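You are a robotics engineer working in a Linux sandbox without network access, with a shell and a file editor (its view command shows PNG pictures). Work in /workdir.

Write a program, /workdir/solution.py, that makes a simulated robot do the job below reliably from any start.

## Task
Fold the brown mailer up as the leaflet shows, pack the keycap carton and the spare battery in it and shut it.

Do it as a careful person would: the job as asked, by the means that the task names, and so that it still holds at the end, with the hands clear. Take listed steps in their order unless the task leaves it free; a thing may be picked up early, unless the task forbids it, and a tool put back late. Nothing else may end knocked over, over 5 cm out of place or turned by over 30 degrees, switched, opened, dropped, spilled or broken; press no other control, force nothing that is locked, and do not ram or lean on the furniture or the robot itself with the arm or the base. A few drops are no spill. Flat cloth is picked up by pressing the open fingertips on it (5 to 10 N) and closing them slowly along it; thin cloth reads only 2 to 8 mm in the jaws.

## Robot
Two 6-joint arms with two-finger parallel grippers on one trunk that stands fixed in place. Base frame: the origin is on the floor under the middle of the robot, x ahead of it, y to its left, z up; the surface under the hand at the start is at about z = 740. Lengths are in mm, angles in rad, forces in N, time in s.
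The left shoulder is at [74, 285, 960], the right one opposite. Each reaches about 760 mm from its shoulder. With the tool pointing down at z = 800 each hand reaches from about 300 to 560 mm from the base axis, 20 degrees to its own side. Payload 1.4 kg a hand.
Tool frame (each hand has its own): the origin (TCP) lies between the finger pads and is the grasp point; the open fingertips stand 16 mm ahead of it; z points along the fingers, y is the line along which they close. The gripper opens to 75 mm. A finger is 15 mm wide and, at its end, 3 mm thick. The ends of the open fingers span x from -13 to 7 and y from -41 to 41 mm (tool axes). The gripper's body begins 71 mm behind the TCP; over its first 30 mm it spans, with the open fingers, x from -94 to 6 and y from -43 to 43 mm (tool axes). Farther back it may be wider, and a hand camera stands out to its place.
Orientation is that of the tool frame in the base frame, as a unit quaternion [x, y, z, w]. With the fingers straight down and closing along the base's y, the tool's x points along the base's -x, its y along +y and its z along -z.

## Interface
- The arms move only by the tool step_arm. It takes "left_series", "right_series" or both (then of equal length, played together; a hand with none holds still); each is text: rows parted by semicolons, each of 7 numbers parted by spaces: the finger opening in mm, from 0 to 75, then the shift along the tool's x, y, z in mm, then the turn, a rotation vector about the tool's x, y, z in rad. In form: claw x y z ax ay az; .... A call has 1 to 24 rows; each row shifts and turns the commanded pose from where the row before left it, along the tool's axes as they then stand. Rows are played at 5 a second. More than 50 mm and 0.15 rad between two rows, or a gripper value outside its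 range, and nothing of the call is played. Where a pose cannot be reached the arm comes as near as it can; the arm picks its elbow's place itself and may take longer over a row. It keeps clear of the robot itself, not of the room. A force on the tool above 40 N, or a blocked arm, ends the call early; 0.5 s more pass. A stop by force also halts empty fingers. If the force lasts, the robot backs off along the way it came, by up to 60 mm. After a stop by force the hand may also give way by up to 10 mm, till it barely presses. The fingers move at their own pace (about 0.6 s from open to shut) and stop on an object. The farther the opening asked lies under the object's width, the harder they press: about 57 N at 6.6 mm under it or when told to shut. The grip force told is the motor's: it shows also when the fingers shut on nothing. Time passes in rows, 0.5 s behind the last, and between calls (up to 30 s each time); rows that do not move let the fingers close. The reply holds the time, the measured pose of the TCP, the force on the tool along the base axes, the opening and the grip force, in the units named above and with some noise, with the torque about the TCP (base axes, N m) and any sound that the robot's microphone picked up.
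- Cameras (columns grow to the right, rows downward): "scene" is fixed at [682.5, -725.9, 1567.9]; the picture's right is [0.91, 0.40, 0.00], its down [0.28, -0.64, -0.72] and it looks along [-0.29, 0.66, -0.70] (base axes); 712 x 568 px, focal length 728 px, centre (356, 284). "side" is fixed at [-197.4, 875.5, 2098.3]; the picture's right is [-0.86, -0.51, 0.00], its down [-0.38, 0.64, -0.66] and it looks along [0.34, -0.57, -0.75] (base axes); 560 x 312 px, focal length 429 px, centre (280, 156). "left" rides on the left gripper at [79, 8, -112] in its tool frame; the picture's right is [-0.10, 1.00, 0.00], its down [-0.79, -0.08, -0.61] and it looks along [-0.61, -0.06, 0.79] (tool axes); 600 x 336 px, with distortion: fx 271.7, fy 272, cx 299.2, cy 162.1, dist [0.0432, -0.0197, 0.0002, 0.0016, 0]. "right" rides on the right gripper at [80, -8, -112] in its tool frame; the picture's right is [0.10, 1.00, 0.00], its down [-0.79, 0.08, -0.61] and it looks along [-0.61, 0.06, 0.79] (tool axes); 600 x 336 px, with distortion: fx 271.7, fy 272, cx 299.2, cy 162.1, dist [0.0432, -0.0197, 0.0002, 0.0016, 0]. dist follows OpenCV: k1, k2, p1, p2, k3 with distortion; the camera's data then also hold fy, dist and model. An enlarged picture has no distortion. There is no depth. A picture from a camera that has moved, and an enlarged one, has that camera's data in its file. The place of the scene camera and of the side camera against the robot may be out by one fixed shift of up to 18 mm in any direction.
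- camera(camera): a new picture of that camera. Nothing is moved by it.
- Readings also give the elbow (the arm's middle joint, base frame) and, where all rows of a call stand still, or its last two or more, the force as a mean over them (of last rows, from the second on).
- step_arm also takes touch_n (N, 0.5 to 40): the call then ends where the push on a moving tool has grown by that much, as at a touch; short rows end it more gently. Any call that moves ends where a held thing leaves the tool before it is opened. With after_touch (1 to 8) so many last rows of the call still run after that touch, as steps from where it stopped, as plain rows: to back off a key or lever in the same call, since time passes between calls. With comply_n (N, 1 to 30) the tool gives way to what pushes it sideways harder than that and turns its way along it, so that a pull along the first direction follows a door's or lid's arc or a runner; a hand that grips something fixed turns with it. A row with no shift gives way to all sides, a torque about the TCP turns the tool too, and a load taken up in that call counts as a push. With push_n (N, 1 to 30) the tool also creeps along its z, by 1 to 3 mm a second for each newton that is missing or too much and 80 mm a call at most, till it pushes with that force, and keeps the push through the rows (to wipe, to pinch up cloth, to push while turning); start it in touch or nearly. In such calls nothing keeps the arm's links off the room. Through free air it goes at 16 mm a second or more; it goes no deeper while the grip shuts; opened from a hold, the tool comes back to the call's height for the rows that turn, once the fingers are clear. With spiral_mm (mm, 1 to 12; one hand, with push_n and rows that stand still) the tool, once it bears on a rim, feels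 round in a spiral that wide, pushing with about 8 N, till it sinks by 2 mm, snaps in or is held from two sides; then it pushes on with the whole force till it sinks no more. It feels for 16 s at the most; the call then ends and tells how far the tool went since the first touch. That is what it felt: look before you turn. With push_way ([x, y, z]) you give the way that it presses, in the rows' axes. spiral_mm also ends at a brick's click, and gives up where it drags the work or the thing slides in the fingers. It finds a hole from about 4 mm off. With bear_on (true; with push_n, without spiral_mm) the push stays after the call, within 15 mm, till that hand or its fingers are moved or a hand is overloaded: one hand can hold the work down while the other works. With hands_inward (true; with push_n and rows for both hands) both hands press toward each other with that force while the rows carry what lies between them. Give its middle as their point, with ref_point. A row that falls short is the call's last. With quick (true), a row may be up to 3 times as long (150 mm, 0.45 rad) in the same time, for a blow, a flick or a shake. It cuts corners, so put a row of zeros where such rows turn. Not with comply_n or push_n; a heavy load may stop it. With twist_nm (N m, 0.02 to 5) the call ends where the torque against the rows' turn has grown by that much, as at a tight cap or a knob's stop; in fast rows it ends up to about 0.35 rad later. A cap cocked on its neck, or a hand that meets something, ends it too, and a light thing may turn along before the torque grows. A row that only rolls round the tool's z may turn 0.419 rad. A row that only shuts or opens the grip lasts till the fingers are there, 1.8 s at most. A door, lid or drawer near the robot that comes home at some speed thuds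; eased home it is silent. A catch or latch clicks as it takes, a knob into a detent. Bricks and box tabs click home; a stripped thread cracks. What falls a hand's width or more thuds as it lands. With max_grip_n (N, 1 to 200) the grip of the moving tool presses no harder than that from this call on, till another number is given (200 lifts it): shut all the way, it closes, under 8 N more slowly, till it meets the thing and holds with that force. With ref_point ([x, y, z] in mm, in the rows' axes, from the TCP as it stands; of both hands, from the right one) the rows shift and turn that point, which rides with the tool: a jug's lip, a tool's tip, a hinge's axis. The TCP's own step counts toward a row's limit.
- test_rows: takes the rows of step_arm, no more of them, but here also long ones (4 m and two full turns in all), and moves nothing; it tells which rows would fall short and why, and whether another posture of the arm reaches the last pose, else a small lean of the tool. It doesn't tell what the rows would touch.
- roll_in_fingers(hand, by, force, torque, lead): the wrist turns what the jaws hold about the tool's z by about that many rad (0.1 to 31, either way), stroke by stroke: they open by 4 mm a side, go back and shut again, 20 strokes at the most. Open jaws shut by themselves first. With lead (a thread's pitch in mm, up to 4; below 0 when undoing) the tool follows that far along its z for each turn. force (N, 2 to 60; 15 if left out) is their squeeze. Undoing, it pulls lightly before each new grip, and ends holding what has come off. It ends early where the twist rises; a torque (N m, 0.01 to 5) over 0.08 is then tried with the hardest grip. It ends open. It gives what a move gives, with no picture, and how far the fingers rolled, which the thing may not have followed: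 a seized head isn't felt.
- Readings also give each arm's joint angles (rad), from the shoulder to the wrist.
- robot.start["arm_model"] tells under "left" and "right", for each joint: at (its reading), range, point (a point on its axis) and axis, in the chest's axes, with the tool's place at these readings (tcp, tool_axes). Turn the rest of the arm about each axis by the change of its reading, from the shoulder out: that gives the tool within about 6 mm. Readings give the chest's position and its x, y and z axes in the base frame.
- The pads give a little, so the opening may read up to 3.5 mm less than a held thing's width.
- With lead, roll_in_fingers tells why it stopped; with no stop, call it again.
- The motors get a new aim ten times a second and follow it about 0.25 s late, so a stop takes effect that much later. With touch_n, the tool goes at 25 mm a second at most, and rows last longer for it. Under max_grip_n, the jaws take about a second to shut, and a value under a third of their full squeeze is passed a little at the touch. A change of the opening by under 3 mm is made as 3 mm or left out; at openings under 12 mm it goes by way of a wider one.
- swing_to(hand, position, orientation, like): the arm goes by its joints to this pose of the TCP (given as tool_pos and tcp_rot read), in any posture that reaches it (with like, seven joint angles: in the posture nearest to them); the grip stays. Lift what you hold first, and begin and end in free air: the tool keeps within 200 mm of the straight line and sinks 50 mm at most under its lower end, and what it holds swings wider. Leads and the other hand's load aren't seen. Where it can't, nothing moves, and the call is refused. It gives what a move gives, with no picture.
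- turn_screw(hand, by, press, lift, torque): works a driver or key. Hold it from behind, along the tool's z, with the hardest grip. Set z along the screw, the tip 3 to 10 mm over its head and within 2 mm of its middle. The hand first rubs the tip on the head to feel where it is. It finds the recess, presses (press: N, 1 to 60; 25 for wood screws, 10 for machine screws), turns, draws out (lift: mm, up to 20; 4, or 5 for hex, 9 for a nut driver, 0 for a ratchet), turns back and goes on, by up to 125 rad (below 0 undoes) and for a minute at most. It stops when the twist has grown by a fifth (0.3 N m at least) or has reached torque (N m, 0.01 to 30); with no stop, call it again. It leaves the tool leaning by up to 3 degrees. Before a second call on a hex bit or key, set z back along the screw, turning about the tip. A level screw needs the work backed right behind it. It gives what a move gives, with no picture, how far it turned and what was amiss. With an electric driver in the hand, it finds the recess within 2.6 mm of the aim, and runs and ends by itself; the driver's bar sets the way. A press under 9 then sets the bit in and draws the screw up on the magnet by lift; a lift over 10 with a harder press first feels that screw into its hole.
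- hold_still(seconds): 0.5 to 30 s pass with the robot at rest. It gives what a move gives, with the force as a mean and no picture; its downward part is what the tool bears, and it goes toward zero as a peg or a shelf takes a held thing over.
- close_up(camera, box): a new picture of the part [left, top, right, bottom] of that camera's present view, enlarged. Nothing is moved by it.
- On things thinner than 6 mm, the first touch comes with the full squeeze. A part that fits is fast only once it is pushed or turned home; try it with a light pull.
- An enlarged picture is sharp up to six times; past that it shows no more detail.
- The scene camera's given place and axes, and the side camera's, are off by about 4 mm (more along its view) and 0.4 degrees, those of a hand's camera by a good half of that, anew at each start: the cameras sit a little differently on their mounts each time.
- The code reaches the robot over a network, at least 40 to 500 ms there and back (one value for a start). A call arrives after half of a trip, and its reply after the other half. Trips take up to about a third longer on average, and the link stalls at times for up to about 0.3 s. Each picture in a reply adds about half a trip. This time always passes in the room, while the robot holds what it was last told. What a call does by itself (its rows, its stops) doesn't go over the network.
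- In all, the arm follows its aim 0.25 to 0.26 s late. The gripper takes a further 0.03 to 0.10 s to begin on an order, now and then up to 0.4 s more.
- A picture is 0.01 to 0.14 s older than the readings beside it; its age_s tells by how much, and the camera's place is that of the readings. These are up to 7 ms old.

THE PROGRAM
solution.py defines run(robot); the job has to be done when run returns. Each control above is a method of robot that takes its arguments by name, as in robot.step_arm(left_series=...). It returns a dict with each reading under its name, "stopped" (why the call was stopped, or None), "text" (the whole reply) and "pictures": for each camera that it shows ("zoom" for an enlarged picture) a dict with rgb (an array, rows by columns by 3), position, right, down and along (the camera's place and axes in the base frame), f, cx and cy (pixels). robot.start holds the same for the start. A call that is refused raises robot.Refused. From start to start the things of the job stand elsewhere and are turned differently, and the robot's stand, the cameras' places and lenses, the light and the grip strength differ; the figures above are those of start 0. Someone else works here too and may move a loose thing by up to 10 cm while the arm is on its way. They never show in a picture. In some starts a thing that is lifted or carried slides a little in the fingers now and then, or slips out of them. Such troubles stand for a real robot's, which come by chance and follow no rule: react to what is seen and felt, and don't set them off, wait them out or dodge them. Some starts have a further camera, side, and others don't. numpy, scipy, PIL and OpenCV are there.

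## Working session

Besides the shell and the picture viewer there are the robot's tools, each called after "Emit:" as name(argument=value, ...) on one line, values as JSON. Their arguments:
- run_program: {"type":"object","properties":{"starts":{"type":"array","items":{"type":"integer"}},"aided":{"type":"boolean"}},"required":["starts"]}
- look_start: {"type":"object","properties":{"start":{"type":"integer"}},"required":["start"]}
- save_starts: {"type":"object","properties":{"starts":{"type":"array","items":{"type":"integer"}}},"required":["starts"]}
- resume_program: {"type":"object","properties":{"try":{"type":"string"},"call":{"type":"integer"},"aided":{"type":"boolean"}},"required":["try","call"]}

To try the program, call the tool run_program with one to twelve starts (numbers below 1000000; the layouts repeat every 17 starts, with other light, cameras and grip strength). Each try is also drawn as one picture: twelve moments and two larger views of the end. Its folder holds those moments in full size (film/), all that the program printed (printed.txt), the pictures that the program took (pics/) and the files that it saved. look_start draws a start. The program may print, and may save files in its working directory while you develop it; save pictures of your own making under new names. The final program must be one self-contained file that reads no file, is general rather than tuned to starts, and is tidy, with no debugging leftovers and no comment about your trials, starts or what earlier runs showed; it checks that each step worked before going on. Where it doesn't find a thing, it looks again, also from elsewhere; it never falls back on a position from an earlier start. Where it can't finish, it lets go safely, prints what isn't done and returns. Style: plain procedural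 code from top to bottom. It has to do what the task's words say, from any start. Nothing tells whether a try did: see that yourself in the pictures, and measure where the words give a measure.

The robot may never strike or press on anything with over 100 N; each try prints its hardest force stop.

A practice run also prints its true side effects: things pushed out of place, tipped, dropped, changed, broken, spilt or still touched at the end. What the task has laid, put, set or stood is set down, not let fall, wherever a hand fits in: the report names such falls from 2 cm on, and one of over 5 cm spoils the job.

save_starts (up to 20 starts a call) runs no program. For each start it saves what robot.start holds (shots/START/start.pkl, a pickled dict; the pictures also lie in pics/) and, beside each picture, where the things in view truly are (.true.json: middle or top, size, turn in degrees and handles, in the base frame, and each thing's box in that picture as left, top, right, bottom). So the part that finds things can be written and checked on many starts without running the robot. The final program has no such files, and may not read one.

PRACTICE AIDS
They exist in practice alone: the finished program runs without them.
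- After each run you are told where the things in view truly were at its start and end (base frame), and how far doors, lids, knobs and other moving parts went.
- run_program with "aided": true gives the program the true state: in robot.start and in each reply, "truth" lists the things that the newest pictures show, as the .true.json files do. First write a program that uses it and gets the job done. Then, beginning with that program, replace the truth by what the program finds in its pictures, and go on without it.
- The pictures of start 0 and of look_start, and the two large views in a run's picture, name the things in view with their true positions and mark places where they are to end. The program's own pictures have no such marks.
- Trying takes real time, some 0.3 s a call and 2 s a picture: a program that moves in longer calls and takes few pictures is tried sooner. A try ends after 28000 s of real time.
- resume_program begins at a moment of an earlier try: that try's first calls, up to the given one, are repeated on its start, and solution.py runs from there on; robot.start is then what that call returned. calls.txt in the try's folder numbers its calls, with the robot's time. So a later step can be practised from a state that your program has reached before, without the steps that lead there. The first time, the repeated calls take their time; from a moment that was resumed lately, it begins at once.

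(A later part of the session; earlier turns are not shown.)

```bash
cd /workdir && cat dev/lib4.py dev/box.py dev/off2.py dev/b.sh dev/p.sh dev/show.py; for f in e20 e24 e27 e28; do echo "#### $f"; cat dev/$f.py; done
```

```text
KP = np.array([80., 80, 80, 10, 10, 10])
LAG = np.radians([0.3, 0.67, 0.6, 0.4, 0.43, 0.36])
TIP = np.array([0., 0, 16])
ZERO = np.zeros(3)
X_, Y_, UP = np.eye(3)
def qread(h): return ik(h, *pose(h), joints(h))[0]
def qtrue(h): return qread(h) + S["off"][h]
def resync(h):
    S["q"][h] = qtrue(h); S["qc"][h] = S["q"][h].copy(); S["s"][h] = np.zeros(6); S["F"][h] = ZERO; S["cmd"][h] = pose(h)
def begin2(robot, off=None):
    begin(robot)
    S["off"] = {h: np.radians(off[k]) if off else np.zeros(6) for k, h in enumerate(HANDS)}
    S["q"] = {}; S["qc"] = {}; S["s"] = {}; S["F"] = {}; S["film"] = []; S["sent"] = {}; S["side"] = 1; S["ang"] = {}
    for h in HANDS: resync(h)
def hand(role): return role if role in HANDS else HANDS[(S["side"] > 0) == (role == "work")]
def jac(h, q, at):
    p, R, pts, axs = fk(h, q, True)
    return np.cross(axs, (p + R @ at - pts) / 1000)
def axes(): return S["bR"] * [S["side"], 1, 1]
def way(p, R, g=None, at=TIP, F=ZERO, **more):
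    B = axes(); D = np.array([1, S["side"], 1])
    return dict(p=S["bp"] + B @ np.asarray(p, float), R=B @ R * D, g=g, at=np.asarray(at, float) * D, F=B @ np.asarray(F, float), **more)
def unreachable(h, p, e, q):
    S["un"] = S.get("un", 0) + 1
    if S["un"] < 8: print("UNREACHABLE", h, axes().T @ (p - S["bp"]), round(e), np.round(q, 2).tolist())
    if e > 6 and "robot" in S: raise Halt
def steps(h, ways, mm, rad=0.11):
    out = []; q = S["q"][h]; F0 = S["F"][h]; g0 = S["grip"][h]
    for w in ways:
        g1 = g0 if w["g"] is None else w["g"]
        p0, R0 = fk(h, q); at0 = w["at"] + [0, np.sign(w["at"][1]) * (g0 - g1) / 2 * w.get("pad", 0), 0]; p0 = p0 + R0 @ at0; v = rotvec(w["R"] @ R0.T)
        n = w.get("n") or int(max(1, np.ceil(np.linalg.norm(w["p"] - p0) / w.get("mm", mm) - .05), np.ceil(np.linalg.norm(v) / rad), np.ceil(np.linalg.norm(w["F"] - F0) / 4), np.ceil(abs(g1 - g0) / 25)))
        for k in range(1, n + 1):
            t = k / n; R = rot(v * t) @ R0; p = p0 + (w["p"] - p0) * t; F = F0 + (w["F"] - F0) * t; at = at0 + (w["at"] - at0) * t
            q, e = ik(h, p - R @ at, R, q)
            if e > 1 and (k == n or e > 6): unreachable(h, p, e, q)
            out.append((q, jac(h, q, at) @ F / KP, g0 + (g1 - g0) * t, F))
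        F0 = w["F"]; g0 = g1
    return out
def run_steps(Q, **kw):
    n = max(len(s) for s in Q.values()); rows = {h: [] for h in Q}
    for k in range(n):
        new = {}
        for h, st in Q.items():
            q, dq, g, F = st[min(k, len(st) - 1)]; lim = S["arm"][h]["lim"]
            S["s"][h] = np.clip(S["s"][h] + (q + dq - S["qc"][h]) / 0.002, -1, 1)
            S["q"][h] = q; S["qc"][h] = q + dq; S["F"][h] = F
            S["sent"][h] = np.clip(q + dq + LAG * S["s"][h] - S["off"][h], lim[:, 0] + .01, lim[:, 1] - .01)
            new[h] = (rows[h][-1] if rows[h] else S["cmd"][h], fk(h, S["sent"][h]), g)
        m = max(len(line(a, b, 48, .145)) for a, b, g in new.values())
        for h, (a, b, g) in new.items(): rows[h] += [w + (g,) for w in line(a, b, n=m)]
    ok = play(rows, **kw)
    if not ok:
        for h in HANDS: resync(h)
    return ok
def move(mm=30, opts={}, **ways):
    return run_steps({hand(r): steps(hand(r), w, mm) for r, w in ways.items()}, **opts)
def jsteps(h, q1, g=None):
    q0 = S["q"][h]; n = 1; g = S["grip"][h] if g is None else g
    while True:
        qs = [q0 + (q1 - q0) * k / n for k in range(n + 1)]; P = [fk(h, q) for q in qs]
        if all(np.linalg.norm(a[0] - b[0]) < 40 and np.linalg.norm(rotvec(a[1].T @ b[1])) < 0.125 for a, b in zip(P, P[1:])): return [(q, np.zeros(6), g, ZERO) for q in qs[1:]]
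        n += 1
def seed(h, p):
    b = S["arm"][h]["pt"][0]; a = np.arctan2(p[1] - b[1], p[0] - b[0]) * S["arm"][h]["ax"][0][2]
    return np.array([a, .8, 1.5, .7, 1.57, 0])
def reach(h, w):
    return ik(h, w["p"] - w["R"] @ w["at"], w["R"], seed(h, w["p"]), 100)
def jmove(**T):
    Q = {}
    for r, w in T.items():
        h = hand(r); q, e = reach(h, w)
        if e > 1: unreachable(h, w["p"], e, q)
        Q[h] = jsteps(h, q, w["g"])
    return run_steps(Q)
def set_box(c, yaw):
    S["bp"] = np.array([c[0], c[1], 740.]); S["bR"] = rot([0, 0, np.radians(yaw)])
def where(role, at=TIP):
    h = hand(role); p, R = fk(h, qtrue(h)); return axes().T @ (p + R @ at - S["bp"])
def force(role, at=TIP):
    h = hand(role)
    if h not in S["sent"]: return ZERO
    q = qread(h); w = 1 / (KP * LAG)
    return axes().T @ np.linalg.lstsq(jac(h, q, at) * w[:, None], KP * (S["sent"][h] - LAG * S["s"][h] - q) * w, rcond=None)[0]
def tilt(R, toward, deg): return rot(unit(np.cross(UP, toward)) * np.radians(deg)) @ R
def hdir(deg): return np.array([np.cos(np.radians(deg)), np.sin(np.radians(deg)), 0])
def down(xdir): return frame(-UP, xdir)
def lean(R, x, y):
    v = np.array([np.tan(np.radians(x)), np.tan(np.radians(y)), 0])
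    return tilt(R, v, np.degrees(np.arctan(np.linalg.norm(v)))) if v.any() else R
def ori(roll, x=0, y=0): return lean(down(hdir(roll)), x, y)
def face(R, toward, off): return TIP + [0, np.sign(R[:, 1] @ toward) * off, 0]
def cs(a): return np.cos(np.radians(a)), np.sin(np.radians(a))
def wait(s): take(S["robot"].hold_still(seconds=s))
# ---- practice only
NAMES = {"front wall": "front", "back wall": "back", "lid": "lid", "tuck flap": "tuck"}
for k, w in (("L", "left"), ("R", "right")):
    NAMES.update({w + " front ear": "fear" + k, w + " back ear": "bear" + k, w + " lid wing": "wing" + k, w + " outer wall": "outer" + k, w + " wall top": "top" + k, w + " inner wall": "inner" + k})
def truth(tag, cams=("work",), upd=True, half=130, at=TIP, quiet=False):
    T = {}
    for c in cams:
        if c in ("scene", "side"):
            pic = SCENE[c]
            P = S["bp"] + S["bR"] @ [0, 10, 60]; u, v = project(pic, P); H, W = pic["size"]
            s = half * pic["f"] / np.dot(P - pic["position"], pic["along"]); w = s * W / H
            u = np.clip(u, w, W - w); v = np.clip(v, s, H - s)
            r = S["robot"].close_up(camera=c, box=[float(u - w), float(v - s), float(u + w), float(v + s)]); im = r["pictures"]["zoom"]
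        else:
            c = hand(c); r = S["robot"].camera(camera=c); im = r["pictures"][c]
        take(r); S["film"].append((tag, c, im, r.get("truth"), {h: (joints(h), pose(h), S["r"][h + "_grip_width"]) for h in HANDS}))
        for t in r.get("truth", []): T[t["name"]] = t
    b = T.get("brown mailer"); s = ""
    if b:
        y0 = np.degrees(np.arctan2(S["bR"][1, 0], S["bR"][0, 0]))
        s = "box %s %+.0f%s" % ((S["bR"].T @ (np.array(b["centre"]) + [*BIAS[:2], -1] - S["bp"])).round().astype(int), b["yaw"] + BIAS[2] - y0, " tilt %.0f" % b["tilt"] if b["tilt"] > .5 else "")
        if upd: set_box(np.array(b["centre"][:2]) + BIAS[:2], b["yaw"] + BIAS[2])
    A = {NAMES.get(n[13:], n): t["now"] for n, t in sorted(T.items()) if "now" in t}; S["ang"].update(A); P = S.setdefault("shown", {}); A = {n: v for n, v in A.items() if abs(v - P.get(n, 0)) > 1}; P.update(A)
    save(S.get("calls", 0)); I = lambda v: " ".join("%.0f" % x for x in v)
    if not quiet: print("[%s t=%.0f #%d]" % (tag, S["r"]["t"], S.get("calls", 0)), s, " ".join("%s=%.0f" % a for a in A.items()), "| H %s (%s |%.0f|) W %s (%s)" % (I(where("hold")), I(force("hold")), np.linalg.norm(S["r"][hand("hold") + "_contact_force"]), I(where("work", at)), " ".join("%.1f" % x for x in force("work", at))))
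    pickle.dump(S["film"], open("film.pkl", "wb"))
    return T
def expect(**a): pass
OFF0 = ([0.97,-0.68,1.08,-1.97,2.55,1.06], [-0.39,-0.53,1.06,-1.45,-0.13,1.37])
BIAS = np.array([1.5, -1.5, -.6])
class Counted:
    def __init__(s, r): s.r = r; s.start = r.start; s.Refused = r.Refused
    def __getattr__(s, n):
        f = getattr(s.r, n)
        def g(*a, **k):
            o = f(*a, **k); S["calls"] = S.get("calls", 0) + 1
            for l in o.get("text", "").split("\n"):
                if n in ("step_arm", "hold_still") and not l.startswith(("played all", "t:", "left_", "right_", "chest", "left joints", "right joints", "truth", "taken")): print("  #%d TEXT" % S["calls"], l[:260])
            return o
        return g
def save(name):
    pickle.dump({k: v for k, v in S.items() if k not in ("robot", "film")}, open("ck_%s.pkl" % name, "wb"))
def load(robot, run, name):
    S.update(pickle.load(open(__import__("glob").glob("/workdir/runs/%03d_*" % run)[0] + "/ck_%s.pkl" % name, "rb"))); S["robot"] = Counted(robot); S["film"] = []
    d = [np.linalg.norm(np.array(robot.start[h + "_tool_pos"]) - pose(h)[0]).round(1) for h in HANDS]; take(robot.start)
    if max(d) > 2: print("resumed off", d)
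def need(**k):
    for n, (lo, hi) in k.items():
        if not lo <= S["ang"].get(n, 0) <= hi: print("NEED", n); raise Halt
def run(robot):
    try: main(robot)
    except Halt: truth("halt", ("left", "right", "scene"))
def mirrored(half): return half + [(-x, y) for x, y in half[::-1]]
def panels():
    """name: (parent, point on the crease, direction from the crease outward, outline)"""
    P = {"base": (None, None, None, mirrored([(86, -54), (88.3, -54), (88.3, 54), (86, 54)])),
         "front": ("base", (0, -54), (0, -1), mirrored([(0.1, -103.6), (5.5, -105), (9.3, -109), (10.8, -114.7), (85, -114.7), (85, -54)])),
         "back": ("base", (0, 54), (0, 1), mirrored([(85, 54), (85, 115)])),
         "lid": ("back", (0, 115), (0, 1), mirrored([(76.7, 115), (76.7, 220)])),
         "tuck": ("lid", (0, 220), (0, 1), mirrored([(73, 220), (73, 252), (71.3, 261), (66.5, 268.5), (59, 273.5), (50, 275.3)]))}
    for s, k in ((1, "R"), (-1, "L")):
        side = lambda pts: [(s * x, y) for x, y in pts][::s]
        ear = [(85, 57), (131.8, 57), (135, 60.4), (135, 97), (109.8, 111.4), (85, 112.9)]
        P["fear" + k] = ("front", (s * 85, 0), (s, 0), side([(x, -y) for x, y in ear[::-1]]))
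        P["bear" + k] = ("back", (s * 85, 0), (s, 0), side(ear))
        P["wing" + k] = ("lid", (s * 76.7, 0), (s, 0), side([(76.7, 118), (86, 119.5), (94, 123.5), (102, 130), (129, 162.3), (129, 195.2), (76.7, 213.8)]))
        P["outer" + k] = ("base", (s * 88.3, 0), (s, 0), side([(88.3, -55.4), (149.3, -55.4), (149.3, 55.4), (88.3, 55.4)]))
        P["top" + k] = ("outer" + k, (s * 149.3, 0), (s, 0), side([(149.3, -51.6), (156.1, -51.6), (156.1, 51.6), (149.3, 51.6)]))
        P["inner" + k] = ("top" + k, (s * 156.1, 0), (s, 0), side([(156.1, -51.4), (215.3, -48.4), (215.3, -38), (218, -36), (218, -21), (215.3, -19), (215.3, 19), (218, 21), (218, 36), (215.3, 38), (215.3, 48.4), (156.1, 51.4)]))
    return P
PANELS = panels()
def folded(angle):
    """each panel's turn and shift in the box frame; flat points lie at z = 1.5"""
    T = {"base": (np.eye(3), np.zeros(3))}
    for n, (parent, at, out, _) in PANELS.items():
        if parent:
            Q = rot(np.radians(angle.get(n, 0)) * np.array([out[1], -out[0], 0.])); a = np.array([*at, 1.5]); R, t = T[parent]
            T[n] = (R @ Q, R @ (a - Q @ a) + t)
    return T
"""offline: the sources with recorded pictures"""
import sys, glob, pickle, time
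for f in ('a_base', 'b_model', 'c_see'): exec(open('/workdir/src/%s.py' % f).read())
exec(open('/workdir/dev/st0.py').read())
np.set_printoptions(precision=1, suppress=True, linewidth=200)
TN = {"front wall": "front", "back wall": "back", "lid": "lid", "tuck flap": "tuck"}
for w in ("left ", "right "): TN.update({w + "front ear": w + "front ear", w + "back ear": w + "back ear", w + "lid wing": w + "wing", w + "outer wall": w + "outer", w + "wall top": w + "top", w + "inner wall": w + "inner"})
def reset(start):
    S.update(arm={h: load_arm(start, h) for h in HANDS}, x=FIRST_GUESS.copy(), slide={h: np.zeros(6) for h in HANDS}, prev={h: np.array(start[h + "_joint angles"])[JOINTS] for h in HANDS if h + "_joint angles" in start}, doubt=np.diag(FIRST_DOUBT ** 2), push={h: ZERO for h in HANDS}, read={})
def old_view(rec):
    tag, c, pic, tr, st = rec
    for h in HANDS:
        q, (p, R), g = st[h]; S["read"].update({h + "_tool_pos": p, h + "_tcp_rot": Rotation.from_matrix(R).as_quat(), h + "_joint angles": np.insert(q, 2, 0), h + "_grip_width": g})
        if h in S["prev"] and abs(q - S["prev"][h]).max() > .003: S["slide"][h] = np.tanh((q - S["prev"][h]) / .02)
        S["prev"][h] = q
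    return make_view(pic, c)
def true_x(tr, x=None):
    x = S["x"].copy() if x is None else x.copy(); T = {t['name']: t for t in tr}; b = T.get('brown mailer')
    if b: x[BOX:BOX + 3] = *b['centre'][:2], b['yaw']
    for n, t in T.items():
        if 'now' in t: x[CREASE[TN[n[13:]]]] = t['now']
    return x
def draw(view, x=None, scale=1):
    im = cv2.resize(np.ascontiguousarray(view["rgb"][:, :, ::-1]), None, fx=scale, fy=scale, interpolation=cv2.INTER_CUBIC)
    panel, _, uv, along = in_picture(view, S["x"] if x is None else x); e = evidence(view, 2)[(direction_bin(along), *pixel(view, uv))]
    for (u, v), k in zip(uv, e): cv2.circle(im, (int(u * scale), int(v * scale)), 1, (0, 255, 0) if k > 0 else (255, 0, 0), -1)
    return im
def montage(ims, cols, W=None):
    W = W or 1500 // cols; ims = [cv2.resize(i, (W, int(i.shape[0] * W / i.shape[1])), interpolation=cv2.INTER_AREA) for i in ims]; rows = []
    for k in range(0, len(ims), cols):
        r = ims[k:k + cols]; c = np.zeros((max(i.shape[0] for i in r), W * cols, 3), 'u1')
        for j, i in enumerate(r): c[:i.shape[0], j * W:j * W + W] = i
        rows.append(c)
    cv2.imwrite('/workdir/pics/v.png', np.vstack(rows))
cd /workdir; cat dev/lib0.py dev/lib4.py dev/st0.py dev/box.py dev/steps.py dev/$1.py > solution.py; python3 -c "import ast;ast.parse(open('solution.py').read())"
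cd /workdir; date; d=$(ls -d runs/* | tail -1); n=$(wc -c < $d/printed.txt); if [ $n -gt 2900 ]; then head -c $((n-2700)) $d/printed.txt | cut -c1-230; fi; echo; python3 dev/show.py - $1
import pickle,cv2,numpy as np,sys,glob
d=sorted(glob.glob('/workdir/runs/*'))[-1] if len(sys.argv)<2 or sys.argv[1]=='-' else glob.glob('/workdir/runs/%03d_*'%int(sys.argv[1]))[0]
F=pickle.load(open(d+'/film.pkl','rb'))
sel=[F[i] for i in eval(sys.argv[2])] if len(sys.argv)>2 else F
n=len(sel); cols=1 if n==1 else 2 if n<=4 else 3 if n<=9 else 4; W=min(712,1500//cols); H=int(W*.8)
ims=[]
for f in sel:
    im=f[2]['rgb'][:,:,::-1]; s=min(W/im.shape[1],H/im.shape[0]); im=cv2.resize(im,None,fx=s,fy=s,interpolation=cv2.INTER_AREA)
    c=np.zeros((H,W,3),'u1'); c[:im.shape[0],:im.shape[1]]=im[:H,:W]; cv2.putText(c,f[0],(5,20),0,.6,(0,255,0),2); ims.append(c)
while len(ims)%cols: ims.append(ims[0]*0)
cv2.imwrite('/workdir/pics/v.png',np.vstack([np.hstack(ims[i:i+cols]) for i in range(0,len(ims),cols)]))
print(d,len(F))
#### e20
PH = np.array([-28, 0, 2.]); RH = ori(180, -32, -3)
def walls_in():
    R = ori(0, 35, 5)
    def E(wall, X=100, dy=5, f=0, lid=None):
        Q, t = folded(dict(back=wall, lid=ang("lid") if lid is None else lid))["lid"]
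        return way(Q @ [X, 205, 1.5] + t + [0, dy, -18], R, 0, F=-f * Y_)
    b = ang("back")
    move(work=[E(b, 190, 25), E(b, 100, 25)]); truth("behind wing", upd=False)
    expect(back=78); move(mm=12, work=[E(b), E(78, f=.5)]); expect(back=92); move(mm=12, work=[E(92, f=1.5)]); truth("back in", upd=False)
    expect(back=82); move(mm=15, work=[E(75), E(75, 190)])
    R = ori(0, 35, -8)
    def Q(a, r, off, f=0, X=60):
        c, s = cs(a); u = UP * s - Y_ * c; t = UP * c + Y_ * s
        return way([X, -54, 1.5] + u * r + t * off, R, 0, F=t * f)
    move(work=[way([190, -20, 90], R), Q(55, 55, -8, X=140), Q(55, 50, -8)]); expect(front=90)
    move(mm=12, work=[Q(75, 48, -6, 1), Q(90, 48, -6, 3)]); truth("front in", upd=False)
    expect(front=85); move(mm=15, work=[Q(60, 50, -8), Q(55, 55, -8, X=140), way([200, -30, 80], R)]); truth("walls in", ("work", "scene"))
def flap_up():
    K = lambda f, n=4: way(PH, RH, F=[f, 0, -16], n=n)
    def P(a, fr, ft, rock, yaw, deep=0, r=127., dz=0, g=62, fz=0, back=7, **k):
        R = pad(X_, back, rock, yaw); c, s = cs(a); u = UP * s + X_ * c; t = UP * c - X_ * s
        return way([88.3, -12, dz] + u * r, R, g, face(R, X_, g / 2) + [6.5, 0, -deep], t * ft - u * fr + UP * fz, pad=1, **k)
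    move(work=[P(0, 0, 0, 0, -9, r=137, dz=45), P(0, 0, 0, 0, -9, r=137, dz=6)])
    w = P(0, 0, 0, 0, -9, r=135, dz=-3, mm=4); move(work=[w]); z = where("work", w["at"])[2] - .5; print("table", z)
    move(hold=[K(3, 6)], work=[P(0, 0, 0, 0, -9, r=133, dz=z, n=1), P(0, 3, 0, 0, -9, dz=z, fz=-1, n=3), P(0, 6, 0, 0, -9, dz=z, fz=-1.5, n=3)]); truth("touch", upd=False, at=w["at"])
    move(work=[P(0, 6, 0, 24, -9, dz=z, fz=-3, n=8)]); truth("rocked", upd=False, at=w["at"])
    move(work=[P(0, 6, 0, 24, 4, dz=z, fz=-2, n=5)]); truth("yawed", upd=False, at=w["at"])
    expect(outer=30); move(work=[P(4, 5, .8, 24, 4, 5, n=3), P(14, 4, 1.4, 24, 4, 5, n=4), P(30, 3, 1.5, 24, 4, 5, n=5)]); truth("flap 30", upd=False, at=w["at"])
    expect(outer=55); move(work=[P(55, 1.5, 1.5, 26, 0, 10, n=6)]); truth("flap 55", upd=False); need(**{"outer" + "RL"[S["side"] < 0]: (30, 99)})
    expect(outer=80); move(hold=[K(1)], work=[P(85, 0, 1.5, 26, 0, 14, r=124, back=12, n=6)]); truth("flap 85", ("work", "scene"), upd=False)
    expect(outer=60); move(work=[P(65, 0, 0, 26, 0, 14, r=126, back=12, mm=15), P(50, 0, 0, 26, 0, 0, r=150, back=12, mm=15)])
    expect(outer=45); move(work=[way([215, 0, 130], ori(-90, 25, -25), 0)]); truth("flap rest", ("work", "scene"))
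def roll_in():
    K = lambda f, n=4: way(PH, RH, F=[f, 0, -16], n=n)
    def T(x, z, lx, g=0, F=(0, 0), **k):
        R = ori(-90, lx, -25); return way([x, 4, z], R, g, face(R, -X_, g / 2), [F[0], 0, F[1]], pad=1, **k)
    def O(a, r, lx, f):
        c, s = cs(a); return T(88.3 + r * c + 4 * s, 1.5 + r * s - 4 * c, lx, 0, (-f * s, f * c))
    def I(phi, lx, g, F, r=45):
        c, s = cs(phi); return T(88.3 - 6.8 * min(1, phi / 150) - r * s + 2 * c, 62.5 + r * c + 2 * s, lx, g, F)
    a = ang("outer")
    move(work=[O(a - 22, 135, 28, 0), O(a - 14, 105, 28, 0)])
    expect(outer=88); move(mm=12, work=[O(a, 105, 28, 1), O(70, 105, 25, 1.6), O(90, 106, 22, 2)]); truth("outer 90", ("work", "scene"), upd=False)
    expect(outer=90, top=30, inner=15); move(mm=10, work=[I(20, 18, 12, (-3.3, -1.2)), I(45, 14, 45, (-2.5, -2.5))]); truth("roll 45", ("work", "scene"), upd=False)
    expect(top=55, inner=35); move(mm=10, work=[I(65, 12, 64, (-1.5, -3.2)), I(90, 12, 62, (0, -3.5))]); truth("roll 90", ("work", "scene"), upd=False)
    expect(top=70, inner=50); move(mm=8, work=[I(105, 11, 56, (-1, -3.4)), I(120, 10, 50, (-1.5, -3))]); truth("roll 120", ("work", "scene"), upd=False)
    expect(top=80, inner=70); move(mm=8, work=[I(135, 9, 42, (-2, -2.5)), I(150, 8, 32, (-2.5, -2))]); truth("roll 150", ("work", "scene"), upd=False)
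    expect(top=90, inner=90); move(mm=4, opts=dict(max_grip_n=25), work=[I(165, 5, 21, (-3, -1.5)), I(180, 2, 9, (-3, -1.5)), dict(I(180, 2, 9, (-3, -1.5)), n=4)]); truth("roll 180", ("work", "scene"), upd=False)
    move(work=[T(75, 20, 0, 22, n=4)]); truth("let go", ("work", "scene"), upd=False)
def seq():
    h0, h1, h2 = hold([-46, -3, 2], ori(180, -20, -8), 16, 90)
    move(hold=h2 + [h0, way([-170, -10, 100], ori(180, -25, -8), 0)], work=[way([190, -30, 100], ori(-90, 25, 0), 0), way([170, -10, 100], ori(0, 25, -8), 0)])
    S["side"] = 1; h0, h1, h2 = hold(PH, RH, 16, 90)
    move(hold=[h0] + h1, work=[way([200, 40, 110], ori(0, 35, 5), 0)])
    walls_in(); flap_up(); roll_in()
def main(robot):
    load(robot, 48, 135); seq()
#### e24
def seq():
    h0, h1, h2 = hold(PH, RH, 16, 90)
    seat()
    move(hold=h2 + [h0, way([-170, -10, 100], ori(180, -25, -8), 0)], work=[way([170, -10, 100], ori(0, 25, -8), 0)]); truth("sides", ("left", "right"))
    z = pick([323.5, 241.5], -19.6, 38, 22); place(47, 4, ori(-90, -10, -22), z + 3, 38)
    move(work=[way([200, -20, 115], ori(-45, 20, -15))])
    S["side"] = 1
    z = pick([336.5, -399.5], -5.6, 50, 0); place(22, 0, ori(0, 0, 0), z, 50)
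def main(robot):
    load(robot, 58, 246); seq()
#### e27
def seq(**k):
    S["ang"]["lid"] = -18.6
    wings()
    S["side"] = 1; S["ang"].update(lid=-20)
    move(hold=[way([-150, -10, 170], ori(180, -40, -10), 50)], work=[way([200, 0, 200], ori(0, 40, -10), 50)])
    tuck_fold(**k)
    shut()
def main(robot):
    load(robot, 59, 283); seq()
#### e28
VIEWS = [([330, -40, 210], (0, 0, 0)), ([300, -70, 200], (-90, 0, 5)), ([130, -80, 200], (-90, 0, 0)), ([150, 0, 170], (0, 10, 0)), ([150, 50, 150], (45, 15, 5)),
         ([170, -10, 110], (0, 35, 0)), ([130, -70, 130], (-45, 20, -20)), ([110, -20, 150], (-150, 25, -5))]
def seq():
    set_box([370, 0], -90)
    for i, (p, o) in enumerate(VIEWS):
        S["side"] = -1; a = way(p, ori(*o), 0); S["side"] = 1; b = way(p, ori(*o), 0)
        jmove(left=a, right=b)
        if "robot" not in S: continue
        for c in ("left", "right") + (("scene",) if i in (0, 3) else ()):
            r = take(S["robot"].camera(camera=c))
            S["film"].append(("v%d" % i, c, r["pictures"][c], r.get("truth"), {h: (joints(h), pose(h), S["r"][h + "_grip_width"]) for h in HANDS}))
def main(robot):
    t0 = time.time(); begin2(robot); seq()
    pickle.dump(S["film"], open("film.pkl", "wb")); pickle.dump(robot.start, open("start.pkl", "wb")); print(S["r"]["t"], time.time() - t0)
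```

```bash
cd /workdir && cat dev/lib0.py dev/dry.py dev/clear.py dev/t2.py; cat dev/a10.py dev/a15.py dev/a16.py; ls runs/067_start0 runs/066*; cat shots/0/pics/000_scene.true.json | head -c 5000
```

```text
import numpy as np, pickle, time
from scipy.spatial.transform import Rotation as Rot
np.set_printoptions(precision=1, suppress=True, linewidth=200)
J = [0, 1, 3, 4, 5, 6]
HANDS = ("left", "right")
S = {"cmd": {}, "grip": {}, "log": []}
class Halt(Exception): pass
def unit(v):
    v = np.asarray(v, float); return v / np.linalg.norm(v)
def rot(v):
    v = np.asarray(v, float); a = np.linalg.norm(v)
    if a < 1e-12: return np.eye(3)
    x, y, z = v / a
    K = np.array([[0, -z, y], [z, 0, -x], [-y, x, 0]])
    return np.eye(3) + np.sin(a) * K + (1 - np.cos(a)) * K @ K
def rotvec(R): return Rot.from_matrix(R).as_rotvec()
def frame(z, x=None, y=None):
    z = unit(z)
    if x is not None:
        x = unit(np.asarray(x, float) - z * np.dot(x, z)); y = np.cross(z, x)
    else:
        y = unit(np.asarray(y, float) - z * np.dot(y, z)); x = np.cross(y, z)
    return np.column_stack([x, y, z])
def load_arms(start):
    S["arm"] = {}
    for h in HANDS:
        m = start["arm_model"][h]; c = np.array(start["chest position"])
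        A = np.array(m["tool_axes"]).T
        u, _, v = np.linalg.svd(A)
        S["arm"][h] = dict(at=np.array(m["at"])[J], lim=np.array(m["range"])[J] + [[0, 0], [0, 0], [.15, 0], [0, 0], [0, 0], [0, 0]], pt=np.array(m["point"])[J] + c,
                           ax=np.array([unit(m["axis"][j]) for j in J]), p=np.array(m["tcp"]) + c, R=u @ v)
def fk(h, q, full=False):
    a = S["arm"][h]; R = np.eye(3); t = np.zeros(3); pts = []; axs = []
    for i in range(6):
        pts.append(R @ a["pt"][i] + t); axs.append(R @ a["ax"][i])
        Q = rot(a["ax"][i] * (q[i] - a["at"][i]))
        t = t + R @ (a["pt"][i] - Q @ a["pt"][i]); R = R @ Q
    p = R @ a["p"] + t
    if full: return p, R @ a["R"], np.array(pts), np.array(axs)
    return p, R @ a["R"]
def ik(h, p, R, q0, n=40):
    q = np.array(q0, float); lim = S["arm"][h]["lim"]
    for _ in range(n):
        pp, RR, pts, axs = fk(h, q, True)
        e = np.r_[p - pp, 200 * rotvec(R @ RR.T)]
        if np.linalg.norm(e) < 0.02: break
        Jm = np.vstack([np.cross(axs, pp - pts).T, 200 * axs.T])
        d = np.linalg.solve(Jm.T @ Jm + 20 * np.eye(6), Jm.T @ e)
        q = np.clip(q + d * min(1, 0.5 / max(np.abs(d).max(), 1e-9)), lim[:, 0], lim[:, 1])
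    return q, np.linalg.norm(e)
def take(r):
    S["r"] = {**S.get("r", {}), **r}; return r
def pose(h):
    r = S["r"]; return np.array(r[h + "_tool_pos"]), Rot.from_quat(r[h + "_tcp_rot"]).as_matrix()
def joints(h): return np.array(S["r"][h + "_joint angles"])[J]
def begin(robot):
    S["robot"] = robot; take(robot.start)
    if "arm_model" in robot.start: load_arms(robot.start)
    for h in HANDS: S["cmd"][h] = pose(h); S["grip"][h] = 75.0
def line(a, b, mm=40, rad=0.12, n=None):
    v = rotvec(b[1] @ a[1].T)
    n = n or int(max(1, np.ceil(np.linalg.norm(b[0] - a[0]) / mm), np.ceil(np.linalg.norm(v) / rad)))
    return [(a[0] + (b[0] - a[0]) * k / n, rot(v * k / n) @ a[1]) for k in range(1, n + 1)]
def play(paths, **kw):
    n = max(len(p) for p in paths.values())
    for s in range(0, n, 24):
        args = {}
        for h, path in paths.items():
            rows = []
            for k in range(s, min(n, s + 24)):
                w = path[min(k, len(path) - 1)]; p0, R0 = S["cmd"][h]
                if len(w) > 2: S["grip"][h] = w[2]
                d = R0.T @ (w[0] - p0); v = rotvec(R0.T @ w[1])
                rows.append("%.1f %.3f %.3f %.3f %.5f %.5f %.5f" % (S["grip"][h], *d, *v))
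                S["cmd"][h] = (w[0], w[1])
            args[h + "_series"] = ";".join(rows)
        r = take(S["robot"].step_arm(**args, **kw))
        if r["stopped"] or "out of reach" in r["text"]:
            print("STOP", r["stopped"], [l for l in r["text"].split("\n") if "out of reach" in l])
            for h in paths: S["cmd"][h] = pose(h)
            if S.get("strict", True): raise Halt
            return False
    return True
def go(h, p, R, g=None, mm=40, rad=0.12, **kw):
    if g is not None: S["grip"][h] = g
    return play({h: line(S["cmd"][h], (np.array(p, float), R), mm, rad)}, **kw)
def project(pic, P):
    d = np.asarray(P, float) - pic["position"]; z = d @ pic["along"]
    x = d @ pic["right"] / z; y = d @ pic["down"] / z
    if "dist" in pic:
        k1, k2, p1, p2, k3 = pic["dist"]; r2 = x * x + y * y; s = 1 + r2 * (k1 + r2 * (k2 + r2 * k3))
        x, y = x * s + 2 * p1 * x * y + p2 * (r2 + 2 * x * x), y * s + p1 * (r2 + 2 * y * y) + 2 * p2 * x * y
    return np.stack([pic["cx"] + pic["f"] * x, pic["cy"] + pic.get("fy", pic["f"]) * y], -1)
def zoom_at(cam, P, half):
    pic = S["robot"].start["pictures"][cam]; u, v = project(pic, P)
    H, W = pic["rgb"].shape[:2]; s = half * pic["f"] / np.dot(np.asarray(P) - pic["position"], pic["along"])
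    w, hh = s * W / H, s
    u = np.clip(u, w, W - w); v = np.clip(v, hh, H - hh)
    r = S["robot"].close_up(camera=cam, box=[float(u - w), float(v - hh), float(u + w), float(v + hh)])
    return r["pictures"]["zoom"]
import sys
for f in ('lib0','lib4','st0','box','clear','steps'): exec(open('/workdir/dev/%s.py'%f).read())
load_arms(ARM0)
def dry_start(c=(358.5,-97.5), yaw=-88.6, ang={}):
    S.update(off={h: np.zeros(6) for h in HANDS}, q={h: S["arm"][h]["at"].copy() for h in HANDS}, F={h: ZERO for h in HANDS}, grip={h: 75 for h in HANDS}, side=1, ang=dict(ang), sent={}); set_box(c, yaw)
def dry_load(run, name):
    S.update(pickle.load(open(__import__("glob").glob("/workdir/runs/%03d_*" % run)[0] + "/ck_%s.pkl" % name, "rb")))
FREE = 30
def run_steps(Q, **kw):
    n = max(len(s) for s in Q.values()); lim = {}; near = {}; gp = cg = (999, 0); dqm = (0, 0, ''); zmin = xmin = 999
    tree, N = scene_tree({k: round(v) for k, v in S["ang"].items()})
    for k in range(n):
        for h, st in Q.items():
            q, dq, g, F = st[min(k, len(st) - 1)]; S["q"][h] = q; S["F"][h] = F; S["grip"][h] = g; S["sent"][h] = q + dq
        if k % 2 and k < n - 1: continue
        X = {}; C = {}
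        for h in HANDS:
            q = S["q"][h]; Xw, back = arm_pts(h, q, 2 * round(S["grip"][h] / 2)); X[h] = (Xw - S["bp"]) @ S["bR"]; C[h] = arm_pts(h, S["sent"].get(h, q), 2 * round(S["grip"][h] / 2))[0]
            if h not in Q: continue
            dqm = max(dqm, (np.degrees(np.abs(S["sent"][h] - q).max()), np.degrees(np.linalg.norm(rotvec(fk(h, q)[1] @ fk(h, S["sent"][h])[1].T))), h[0]))
            L = S["arm"][h]["lim"]; qs = S["sent"][h]; m = np.minimum(qs - L[:, 0], L[:, 1] - qs); lim[h] = min(lim.get(h, (9, 0)), (m.min(), m.argmin()))
            zmin = min(zmin, X[h][back > 80, 2].min()); low = C[h][C[h][:, 2] < 915]; xmin = min(xmin, low[:, 0].min() if len(low) else 999)
            if tree:
                d, i = tree.query(X[h][back > FREE], distance_upper_bound=16); ok = np.isfinite(d)
                for p in set(N[i[ok]]): key = h[0] + ":" + p; near[key] = min(near.get(key, (99,)), (d[ok][N[i[ok]] == p].min() - 1.5, k))
        gp = min(gp, (cKDTree(X["left"]).query(X["right"], distance_upper_bound=80)[0].min(), k))
        cg = min(cg, (cKDTree(C["left"]).query(C["right"], distance_upper_bound=80)[0].min(), k))
    import inspect
    print("  line %d rows %d" % (inspect.stack()[2].lineno, n), " ".join("%s-lim%.2f(j%d)" % (h[0], *v) for h, v in lim.items() if v[0] < .25), "gap%.0f@%d" % gp if gp[0] < 45 else "", "CMD%.0f@%d" % cg if cg[0] < 45 else "", "dq%.1f/%.1f%s" % dqm if dqm[0] > 9.5 or dqm[1] > 16 else "", "z%.0f" % zmin if zmin < 30 else "", "x%.0f" % xmin if xmin < 200 else "", " ".join("%s %.0f@%d" % (k, *v) for k, v in sorted(near.items(), key=lambda t: t[1]) if v[0] < 10))
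    return True
def truth(tag, *a, **k): print("[%s]" % tag); return {}
def wait(s): pass
def force(*a): return ZERO
def expect(**a): S["ang"].update({(k + ("R" if S["side"] > 0 else "L") if k not in PANELS else k): v for k, v in a.items()})
def qtrue(h): return S["q"][h]
def need(**k): pass
import cv2, itertools
from functools import lru_cache
from scipy.spatial import cKDTree
def grid(a, b, s=5): return np.linspace(a, b, max(2, int(abs(b - a) / s) + 1))
@lru_cache(None)
def hand_pts(h, g):
    P = []
    for b in grid(0, 87, 4):
        t = min(24, 2.5 + .167 * b if b < 27 else 7 + .4 * (b - 27))
        for x in grid(max(-94, -6 - .93 * b - max(0, b - 47) * .4), 6.5, 6):
            for y in (g / 2, g / 2 + t): P += [(x, y, 16 - b), (x, -y, 16 - b)]
    for x in grid(-94, 6, 8):
        for y in grid(-43, 43, 8): P += [(x, y, -71), (x, y, -101)]
    for z in grid(-101, -195, 10):
        for a in grid(0, 6.1, .35): P.append((-44.5 + 33 * np.cos(a), 33 * np.sin(a), z))
    c = np.array([79, 8 if h == "left" else -8, -112.]); al = np.array([-.61, 0, .79]); dn = np.array([-.79, 0, -.61])
    for a in (-13, 0, 13):
        for b in (-13, 0, 13):
            for d in (-28, -14, 0): P.append(c + a * dn + [0, b, 0] + d * al)
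    for t in grid(0, 1, .08):
        for y in (-6, 6): P.append(np.array([-10, y, -115]) * (1 - t) + (c - 20 * al + [0, y, 0]) * t)
    return np.array(P, float)
def cyl(a, b, r):
    R = frame(b - a, [.3, .5, .1]); t = np.linspace(0, 2 * np.pi, 16, endpoint=False); ring = r * (np.outer(np.cos(t), R[:, 0]) + np.outer(np.sin(t), R[:, 1]))
    return np.vstack([a + (b - a) * s + ring for s in grid(0, 1, 12 / np.linalg.norm(b - a))] + [a + ring / 2, b + ring / 2])
def arm_pts(h, q, g):
    p, R, pts, axs = fk(h, q, True); P = hand_pts(h, g); w = p + R @ [-44.5, 0, -166]; d = unit(pts[4] - w)
    A = [P @ R.T + p, cyl(w - 40 * d, w + 90 * d, 33), cyl(pts[3] - 35 * axs[3], pts[3] + 35 * axs[3], 33), cyl(pts[3], w + 30 * d, 30), cyl(pts[3], pts[2], 42)]
    X = np.vstack(A); back = np.r_[16 - P[:, 2], np.full(len(X) - len(P), 300)]
    return X, back
FLAT = {}
for n, (_, _, _, o) in PANELS.items():
    o = np.array(o, "f4"); lo, hi = o.min(0), o.max(0)
    FLAT[n] = np.array([(x, y, 1.5) for x in grid(lo[0], hi[0], 3) for y in grid(lo[1], hi[1], 3) if cv2.pointPolygonTest(o, (float(x), float(y)), True) > -.5])
_T = {}
def scene_tree(angles):
    key = repr(angles)
    if key not in _T:
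        P = []; N = []
        for angle in angles if isinstance(angles, list) else [angles]:
            T = folded(angle)
            for n in PANELS:
                if abs(T[n][0][2, 2] - 1) + abs(T[n][1][2]) > .01: P.append(FLAT[n] @ T[n][0].T + T[n][1]); N += [n] * len(P[-1])
        _T[key] = (cKDTree(np.vstack(P)) if P else None, np.array(N))
    return _T[key]
def check(h, angles, p, R, g, at, free=25):
    q, e = reach(h, way(p, R, g, at)); lim = S["arm"][h]["lim"]; Xw, back = arm_pts(h, q, g); X = (Xw - S["bp"]) @ S["bR"]
    tree, N = scene_tree(angles); near = {}
    if tree:
        d, i = tree.query(X[back > free], distance_upper_bound=40); ok = np.isfinite(d)
        for n in set(N[i[ok]]): near[n] = d[ok][N[i[ok]] == n].min() - 1.5
    low = Xw[Xw[:, 2] < 915]
    return dict(e=e, q=q, lim=np.minimum(q - lim[:, 0], lim[:, 1] - q).min(), z=X[back > 80, 2].min(), near=near, xmin=low[:, 0].min() if len(low) else 999, X=X)
def text(h, c): return "%s e%.0f lim%.2f q3=%.2f z%.0f x%.0f " % (h[0], c["e"], c["lim"], c["q"][2], c["z"], c["xmin"]) + " ".join("%s:%.0f" % (n, v) for n, v in sorted(c["near"].items(), key=lambda t: t[1]) if v < 16)
def gap(a, b): return cKDTree(a["X"]).query(b["X"], distance_upper_bound=150)[0].min()
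def report(tag, angles, free=25, **H):
    C = {h: check(h, angles, *a, free) for h, a in H.items()}
    print(tag, "|", " | ".join(text(h, c) for h, c in C.items()), "| gap %.0f" % gap(*C.values()) if len(C) == 2 else "")
def search(tag, h, angles, p, g, toward, off, rolls, lx, ly, other=None, free=25, top=5, maxlean=45):
    out = []
    for r, x, y in itertools.product(rolls, lx, ly):
        R = lean(down(hdir(r)), x, y)
        if -R[2, 2] < np.cos(np.radians(maxlean)): continue
        c = check(h, angles, p, R, g, face(R, toward, off), free); gp = gap(c, other) if other else 150
        sc = min([40, *c["near"].values(), c["z"] - 10, c["xmin"] - 170, c["lim"] * 100, 40 - 10 * c["e"], gp - 20])
        out.append((sc, r, x, y, text(h, c) + (" gap%.0f" % gp if other else "")))
    print(tag)
    for o in sorted(out, key=lambda o: -o[0])[:top]: print("   %.0f roll %d lean %d %d : %s" % o)
import sys
exec(open('/workdir/dev/dry.py').read()); exec(open('/workdir/dev/%s.py'%sys.argv[1]).read())
dry_load(int(sys.argv[2]), sys.argv[3]); FREE=16
if len(sys.argv)>4: exec(sys.argv[4])
seq()
exec(open('/workdir/dev/off2.py').read())
for d in sorted(glob.glob('runs/067_*'))[int(sys.argv[1])::2]:
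    F = pickle.load(open(d + '/film.pkl', 'rb')); reset(pickle.load(open(d + '/start.pkl', 'rb'))); t0 = time.time()
    x = S["x"]
    for f in F: x = true_x(f[3], x)
    V = [old_view(f) for f in F]; find_blank(V[2:7]); fit_blank(V)
    A = [agreement([v], S["x"]) for v in V]
    dev = []
    for v in V:
        if v["camera"] in HANDS:
            tip = lambda: fk(v["camera"], v["q"] + offsets(v["camera"]))[0] - v["eye"]
            e = v["eye"].copy(), v["axes"].copy(); aim_view(v, S["x"]); dev.append(np.linalg.norm(e[0] + e[1] @ v["axes"].T @ tip() - v["eye"] - tip()))
    print(d[-2:], S["x"][BOX:BOX + 3] - x[BOX:BOX + 3], 'L', S["x"][:18], 'S', S["x"][36:42], '\n   ', ' '.join('%.0f' % (100 * a.sum() / n.sum()) for a, n in A), 'dev', np.array(dev).max().round(1), np.mean(dev).round(1), '%.1f' % (time.time() - t0))
    pickle.dump((S["x"], S["doubt"]), open(d + '/cal.pkl', 'wb'))
print(np.sqrt(np.diag(S["doubt"])).round(2).tolist())
exec(open('/workdir/dev/off2.py').read())
np.set_printoptions(precision=2)
acc = {}
for d in sorted(glob.glob('runs/067_*')):
    F = pickle.load(open(d + '/film.pkl', 'rb')); reset(pickle.load(open(d + '/start.pkl', 'rb')))
    S["x"], D = pickle.load(open(d + '/cal.pkl', 'rb')); V = [old_view(f) for f in F]; V = [v for v in V if np.divide(*np.sum(agreement([v], S["x"]), 1)) > .2]
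    X = S["x"].copy(); S["x"][:BOX] = X[:BOX]; S["doubt"] = D
    fit(V, np.r_[5, 5, 1, np.full(16, .01)], (1.5, 1, 1))
    n = SIZE + 6 * len(V) + 4; H = np.diag(1 / np.r_[FIRST_DOUBT, 50, 50, 10, np.full(16, .01), np.repeat([v["doubt"] for v in V], 6), 2, 2, 2, 2] ** 2); g = np.zeros(n); g[:BOX] = (FIRST_GUESS - X)[:BOX] / FIRST_DOUBT ** 2
    for i, v in enumerate(V):
        aim_view(v, X); rows, miss, w = edge_rows(v, X, 1.2); panel, P, uv, along = in_picture(v, X); across = along[:, ::-1] * [1, -1]
        _, P0, D0 = visible_edges(X, v["eye"]); D0 = D0[project(v, P0)[1]]; out = cross(D0, UP)
        px = ((project(v, P + .1 * out)[0] - uv) * across).sum(1) * 10; facing = ((v["eye"] - P) * out).sum(1) > 0
        c = np.r_[X[BOX:BOX + 2], 743]; sc = ((project(v, P + .001 * (P - c) * [1, 1, 0])[0] - uv) * across).sum(1) * 10
        J = np.zeros((len(rows), n)); J[:, :SIZE] = rows; k = SLOT[v["camera"]] + 6 * (v["camera"] in HANDS); J[:, SIZE + 6 * i:SIZE + 6 * i + 6] = rows[:, k:k + 6]
        J[:, -4] = np.sign(px) * facing; J[:, -3] = np.sign(px) * ~facing; J[:, -2] = sc; J[:, -1] = px
        H += J.T @ (J * w[:, None]); g += J.T @ (w * miss)
    x = np.linalg.solve(H, g); print(d[-2:], 'facing px, far px, scale %, mm', x[-4:], np.sqrt(np.diag(np.linalg.inv(H)))[-4:], 'scene z', X[38].round(1), x[38].round(1), 'box', x[BOX:BOX + 2])
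    if d.endswith('t0'): montage([draw(V[7], X, 3)[:600, 300:1500], draw(V[2], X, 4)[950:1800, 850:2050]], 1, 1200)
exec(open('/workdir/dev/off2.py').read())
ims = []
for d in sorted(glob.glob('runs/067_*')):
    F = pickle.load(open(d + '/film.pkl', 'rb')); reset(pickle.load(open(d + '/start.pkl', 'rb')))
    S["x"], D = pickle.load(open(d + '/cal.pkl', 'rb')); V = [old_view(f) for f in F][:10]; G = table_grid(0, 4)
    C = []
    for v in V:
        c, ok = top_view(v, v["rgb"].astype('f4'), G); c[~ok] = np.nan; C.append(c)
    im = np.nan_to_num(np.nanmedian(C, 0)).astype('u1')[::-1, ::-1, ::-1].copy()
    for pose, col in (((338, -60, -95), (255, 0, 0)), ((378, 0, -90), (0, 255, 0))):
        P = carry(np.c_[RIM[RIM[:, 5] == 0, 1:3], np.zeros((RIM[:, 5] == 0).sum())], (0, 0, 0), pose)
        for p in P[::2]: im[int(224 - p[0] / 4), int(374 - (p[1] + 750) / 4)] = col
    cv2.putText(im, d[-2:], (5, 20), 0, .6, (0, 255, 255), 2); ims.append(im)
montage(ims, 3, 500)
runs/066_start0:
calls.txt
ck_286.pkl
ck_289.pkl
ck_291.pkl
ck_293.pkl
ck_295.pkl
ck_297.pkl
ck_300.pkl
ck_305.pkl
ck_309.pkl
ck_312.pkl
ck_314.pkl
ck_316.pkl
ck_318.pkl
ck_320.pkl
ck_323.pkl
ck_328.pkl
ck_332.pkl
ck_334.pkl
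ck_336.pkl
ck_339.pkl
ck_341.pkl
ck_344.pkl
ck_347.pkl
ck_350.pkl
ck_352.pkl
ck_354.pkl
ck_356.pkl
ck_358.pkl
ck_360.pkl
ck_362.pkl
ck_364.pkl
ck_366.pkl
ck_368.pkl
ck_372.pkl
ck_376.pkl
film
film.pkl
film.png
pics
printed.txt
solution.py

runs/067_start0:
cal.pkl
calls.txt
film
film.pkl
film.png
pics
printed.txt
solution.py
start.pkl
{"time_s": 0.0, "things": [{"name": "brown mailer", "centre": [357.0, -96.0, 741.0], "size": [176.0, 108.0, 3.0], "yaw": -88.0, "tilt": 0, "foot_top_z": [740.0, 743.0], "box": [261, 294, 377, 398]}, {"name": "keycap carton", "centre": [335.0, -398.0, 748.0], "size": [95.0, 50.0, 17.0], "yaw": -5.0, "tilt": 0, "foot_top_z": [740.0, 757.0], "box": [153, 470, 242, 543]}, {"name": "brown mailer inside", "top": [361.0, -96.0, 743.0], "size": [132.0, 81.0], "yaw": -88.0}, {"name": "spare battery", "centre": [322.0, 237.0, 749.0], "size": [70.0, 38.0, 18.0], "yaw": -27.0, "tilt": 0, "foot_top_z": [740.0, 758.0], "box": [364, 189, 405, 222]}, {"name": "brown mailer left front ear", "centre": [271.0, 10.0, 741.0], "handles": [[274.0, 28.0, 741.0]], "moves": "turns", "axis": [1.0, 0.03, 0.0], "pivot": [269.0, -14.0, 741.0], "now": -0.0, "shut_open": [90.0, 0.0], "box": [279, 268, 322, 294]}, {"name": "brown mailer left outer wall", "centre": [354.0, 23.0, 741.0], "moves": "turns", "axis": [1.0, 0.03, 0.0], "pivot": [354.0, -8.0, 741.0], "now": -0.0, "shut_open": [90.0, 0.0], "box": [313, 269, 392, 312]}, {"name": "brown mailer left wall top", "centre": [353.0, 56.0, 741.0], "moves": "turns", "axis": [1.0, 0.03, 0.0], "pivot": [353.0, 53.0, 741.0], "now": 0.0, "shut_open": [90.0, 0.0], "box": [331, 267, 390, 286]}, {"name": "brown mailer left inner wall", "centre": [352.0, 90.0, 741.0], "handles": [[351.0, 112.0, 741.0]], "moves": "turns", "axis": [1.0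, 0.03, 0.0], "pivot": [353.0, 60.0, 741.0], "now": 0.0, "shut_open": [90.0, 0.0], "box": [332, 245, 401, 284]}, {"name": "brown mailer front wall", "centre": [273.0, -99.0, 741.0], "moves": "turns", "axis": [-0.03, 1.0, 0.0], "pivot": [303.0, -98.0, 741.0], "now": 0.0, "shut_open": [90.0, 0.0], "box": [225, 285, 312, 374]}, {"name": "brown mailer left back ear", "centre": [437.0, 15.0, 741.0], "handles": [[433.0, 33.0, 741.0]], "moves": "turns", "axis": [1.0, 0.03, 0.0], "pivot": [440.0, -9.0, 741.0], "now": 0.0, "shut_open": [90.0, 0.0], "box": [378, 293, 417, 324]}, {"name": "brown mailer back wall", "centre": [442.0, -94.0, 741.0], "moves": "turns", "axis": [0.03, -1.0, 0.0], "pivot": [411.0, -95.0, 741.0], "now": -0.0, "shut_open": [90.0, 0.0], "box": [332, 313, 414, 411]}, {"name": "brown mailer right front ear", "centre": [277.0, -207.0, 741.0], "handles": [[281.0, -225.0, 741.0]], "moves": "turns", "axis": [-1.0, -0.03, 0.0], "pivot": [274.0, -184.0, 741.0], "now": -0.0, "shut_open": [90.0, 0.0], "box": [219, 361, 261, 399]}, {"name": "brown mailer left lid wing", "centre": [522.0, 8.0, 741.0], "handles": [[532.0, 30.0, 741.0]], "moves": "turns", "axis": [1.0, 0.03, 0.0], "pivot": [521.0, -15.0, 741.0], "now": 0.0, "shut_open": [90.0, 0.0], "box": [414, 313, 475, 346]}, {"name": "brown mailer right outer wall", "centre": [360.0, -215.0, 741.0], "moves": "turns", "axis": [-1.0, -0.03, 0.0], "pivot": [359.0, -185.0, 741.0], "now": -0.0, "shut_open": [90.0, 0.0], "box": [240, 375, 332, 434]}, {"name": "brown mailer lid", "centre": [524.0, -92.0, 741.0], "moves": "turns", "axis": [0.03, -1.0, 0.0], "pivot": [472.0, -93.0, 741.0], "now": -0.0, "shut_open": [90.0, 0.0], "box": [376, 328, 480, 431]}, {"name": "brown mailer right back ear", "centre": [443.0, -203.0, 741.0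], "handles": [[440.0, -221.0, 741.0]], "moves": "turns", "axis": [-1.0, -0.03, 0.0], "pivot": [445.0, -179.0, 741.0], "now": 0.0, "shut_open": [90.0, 0.0], "box": [321, 397, 372, 435]}]}
```

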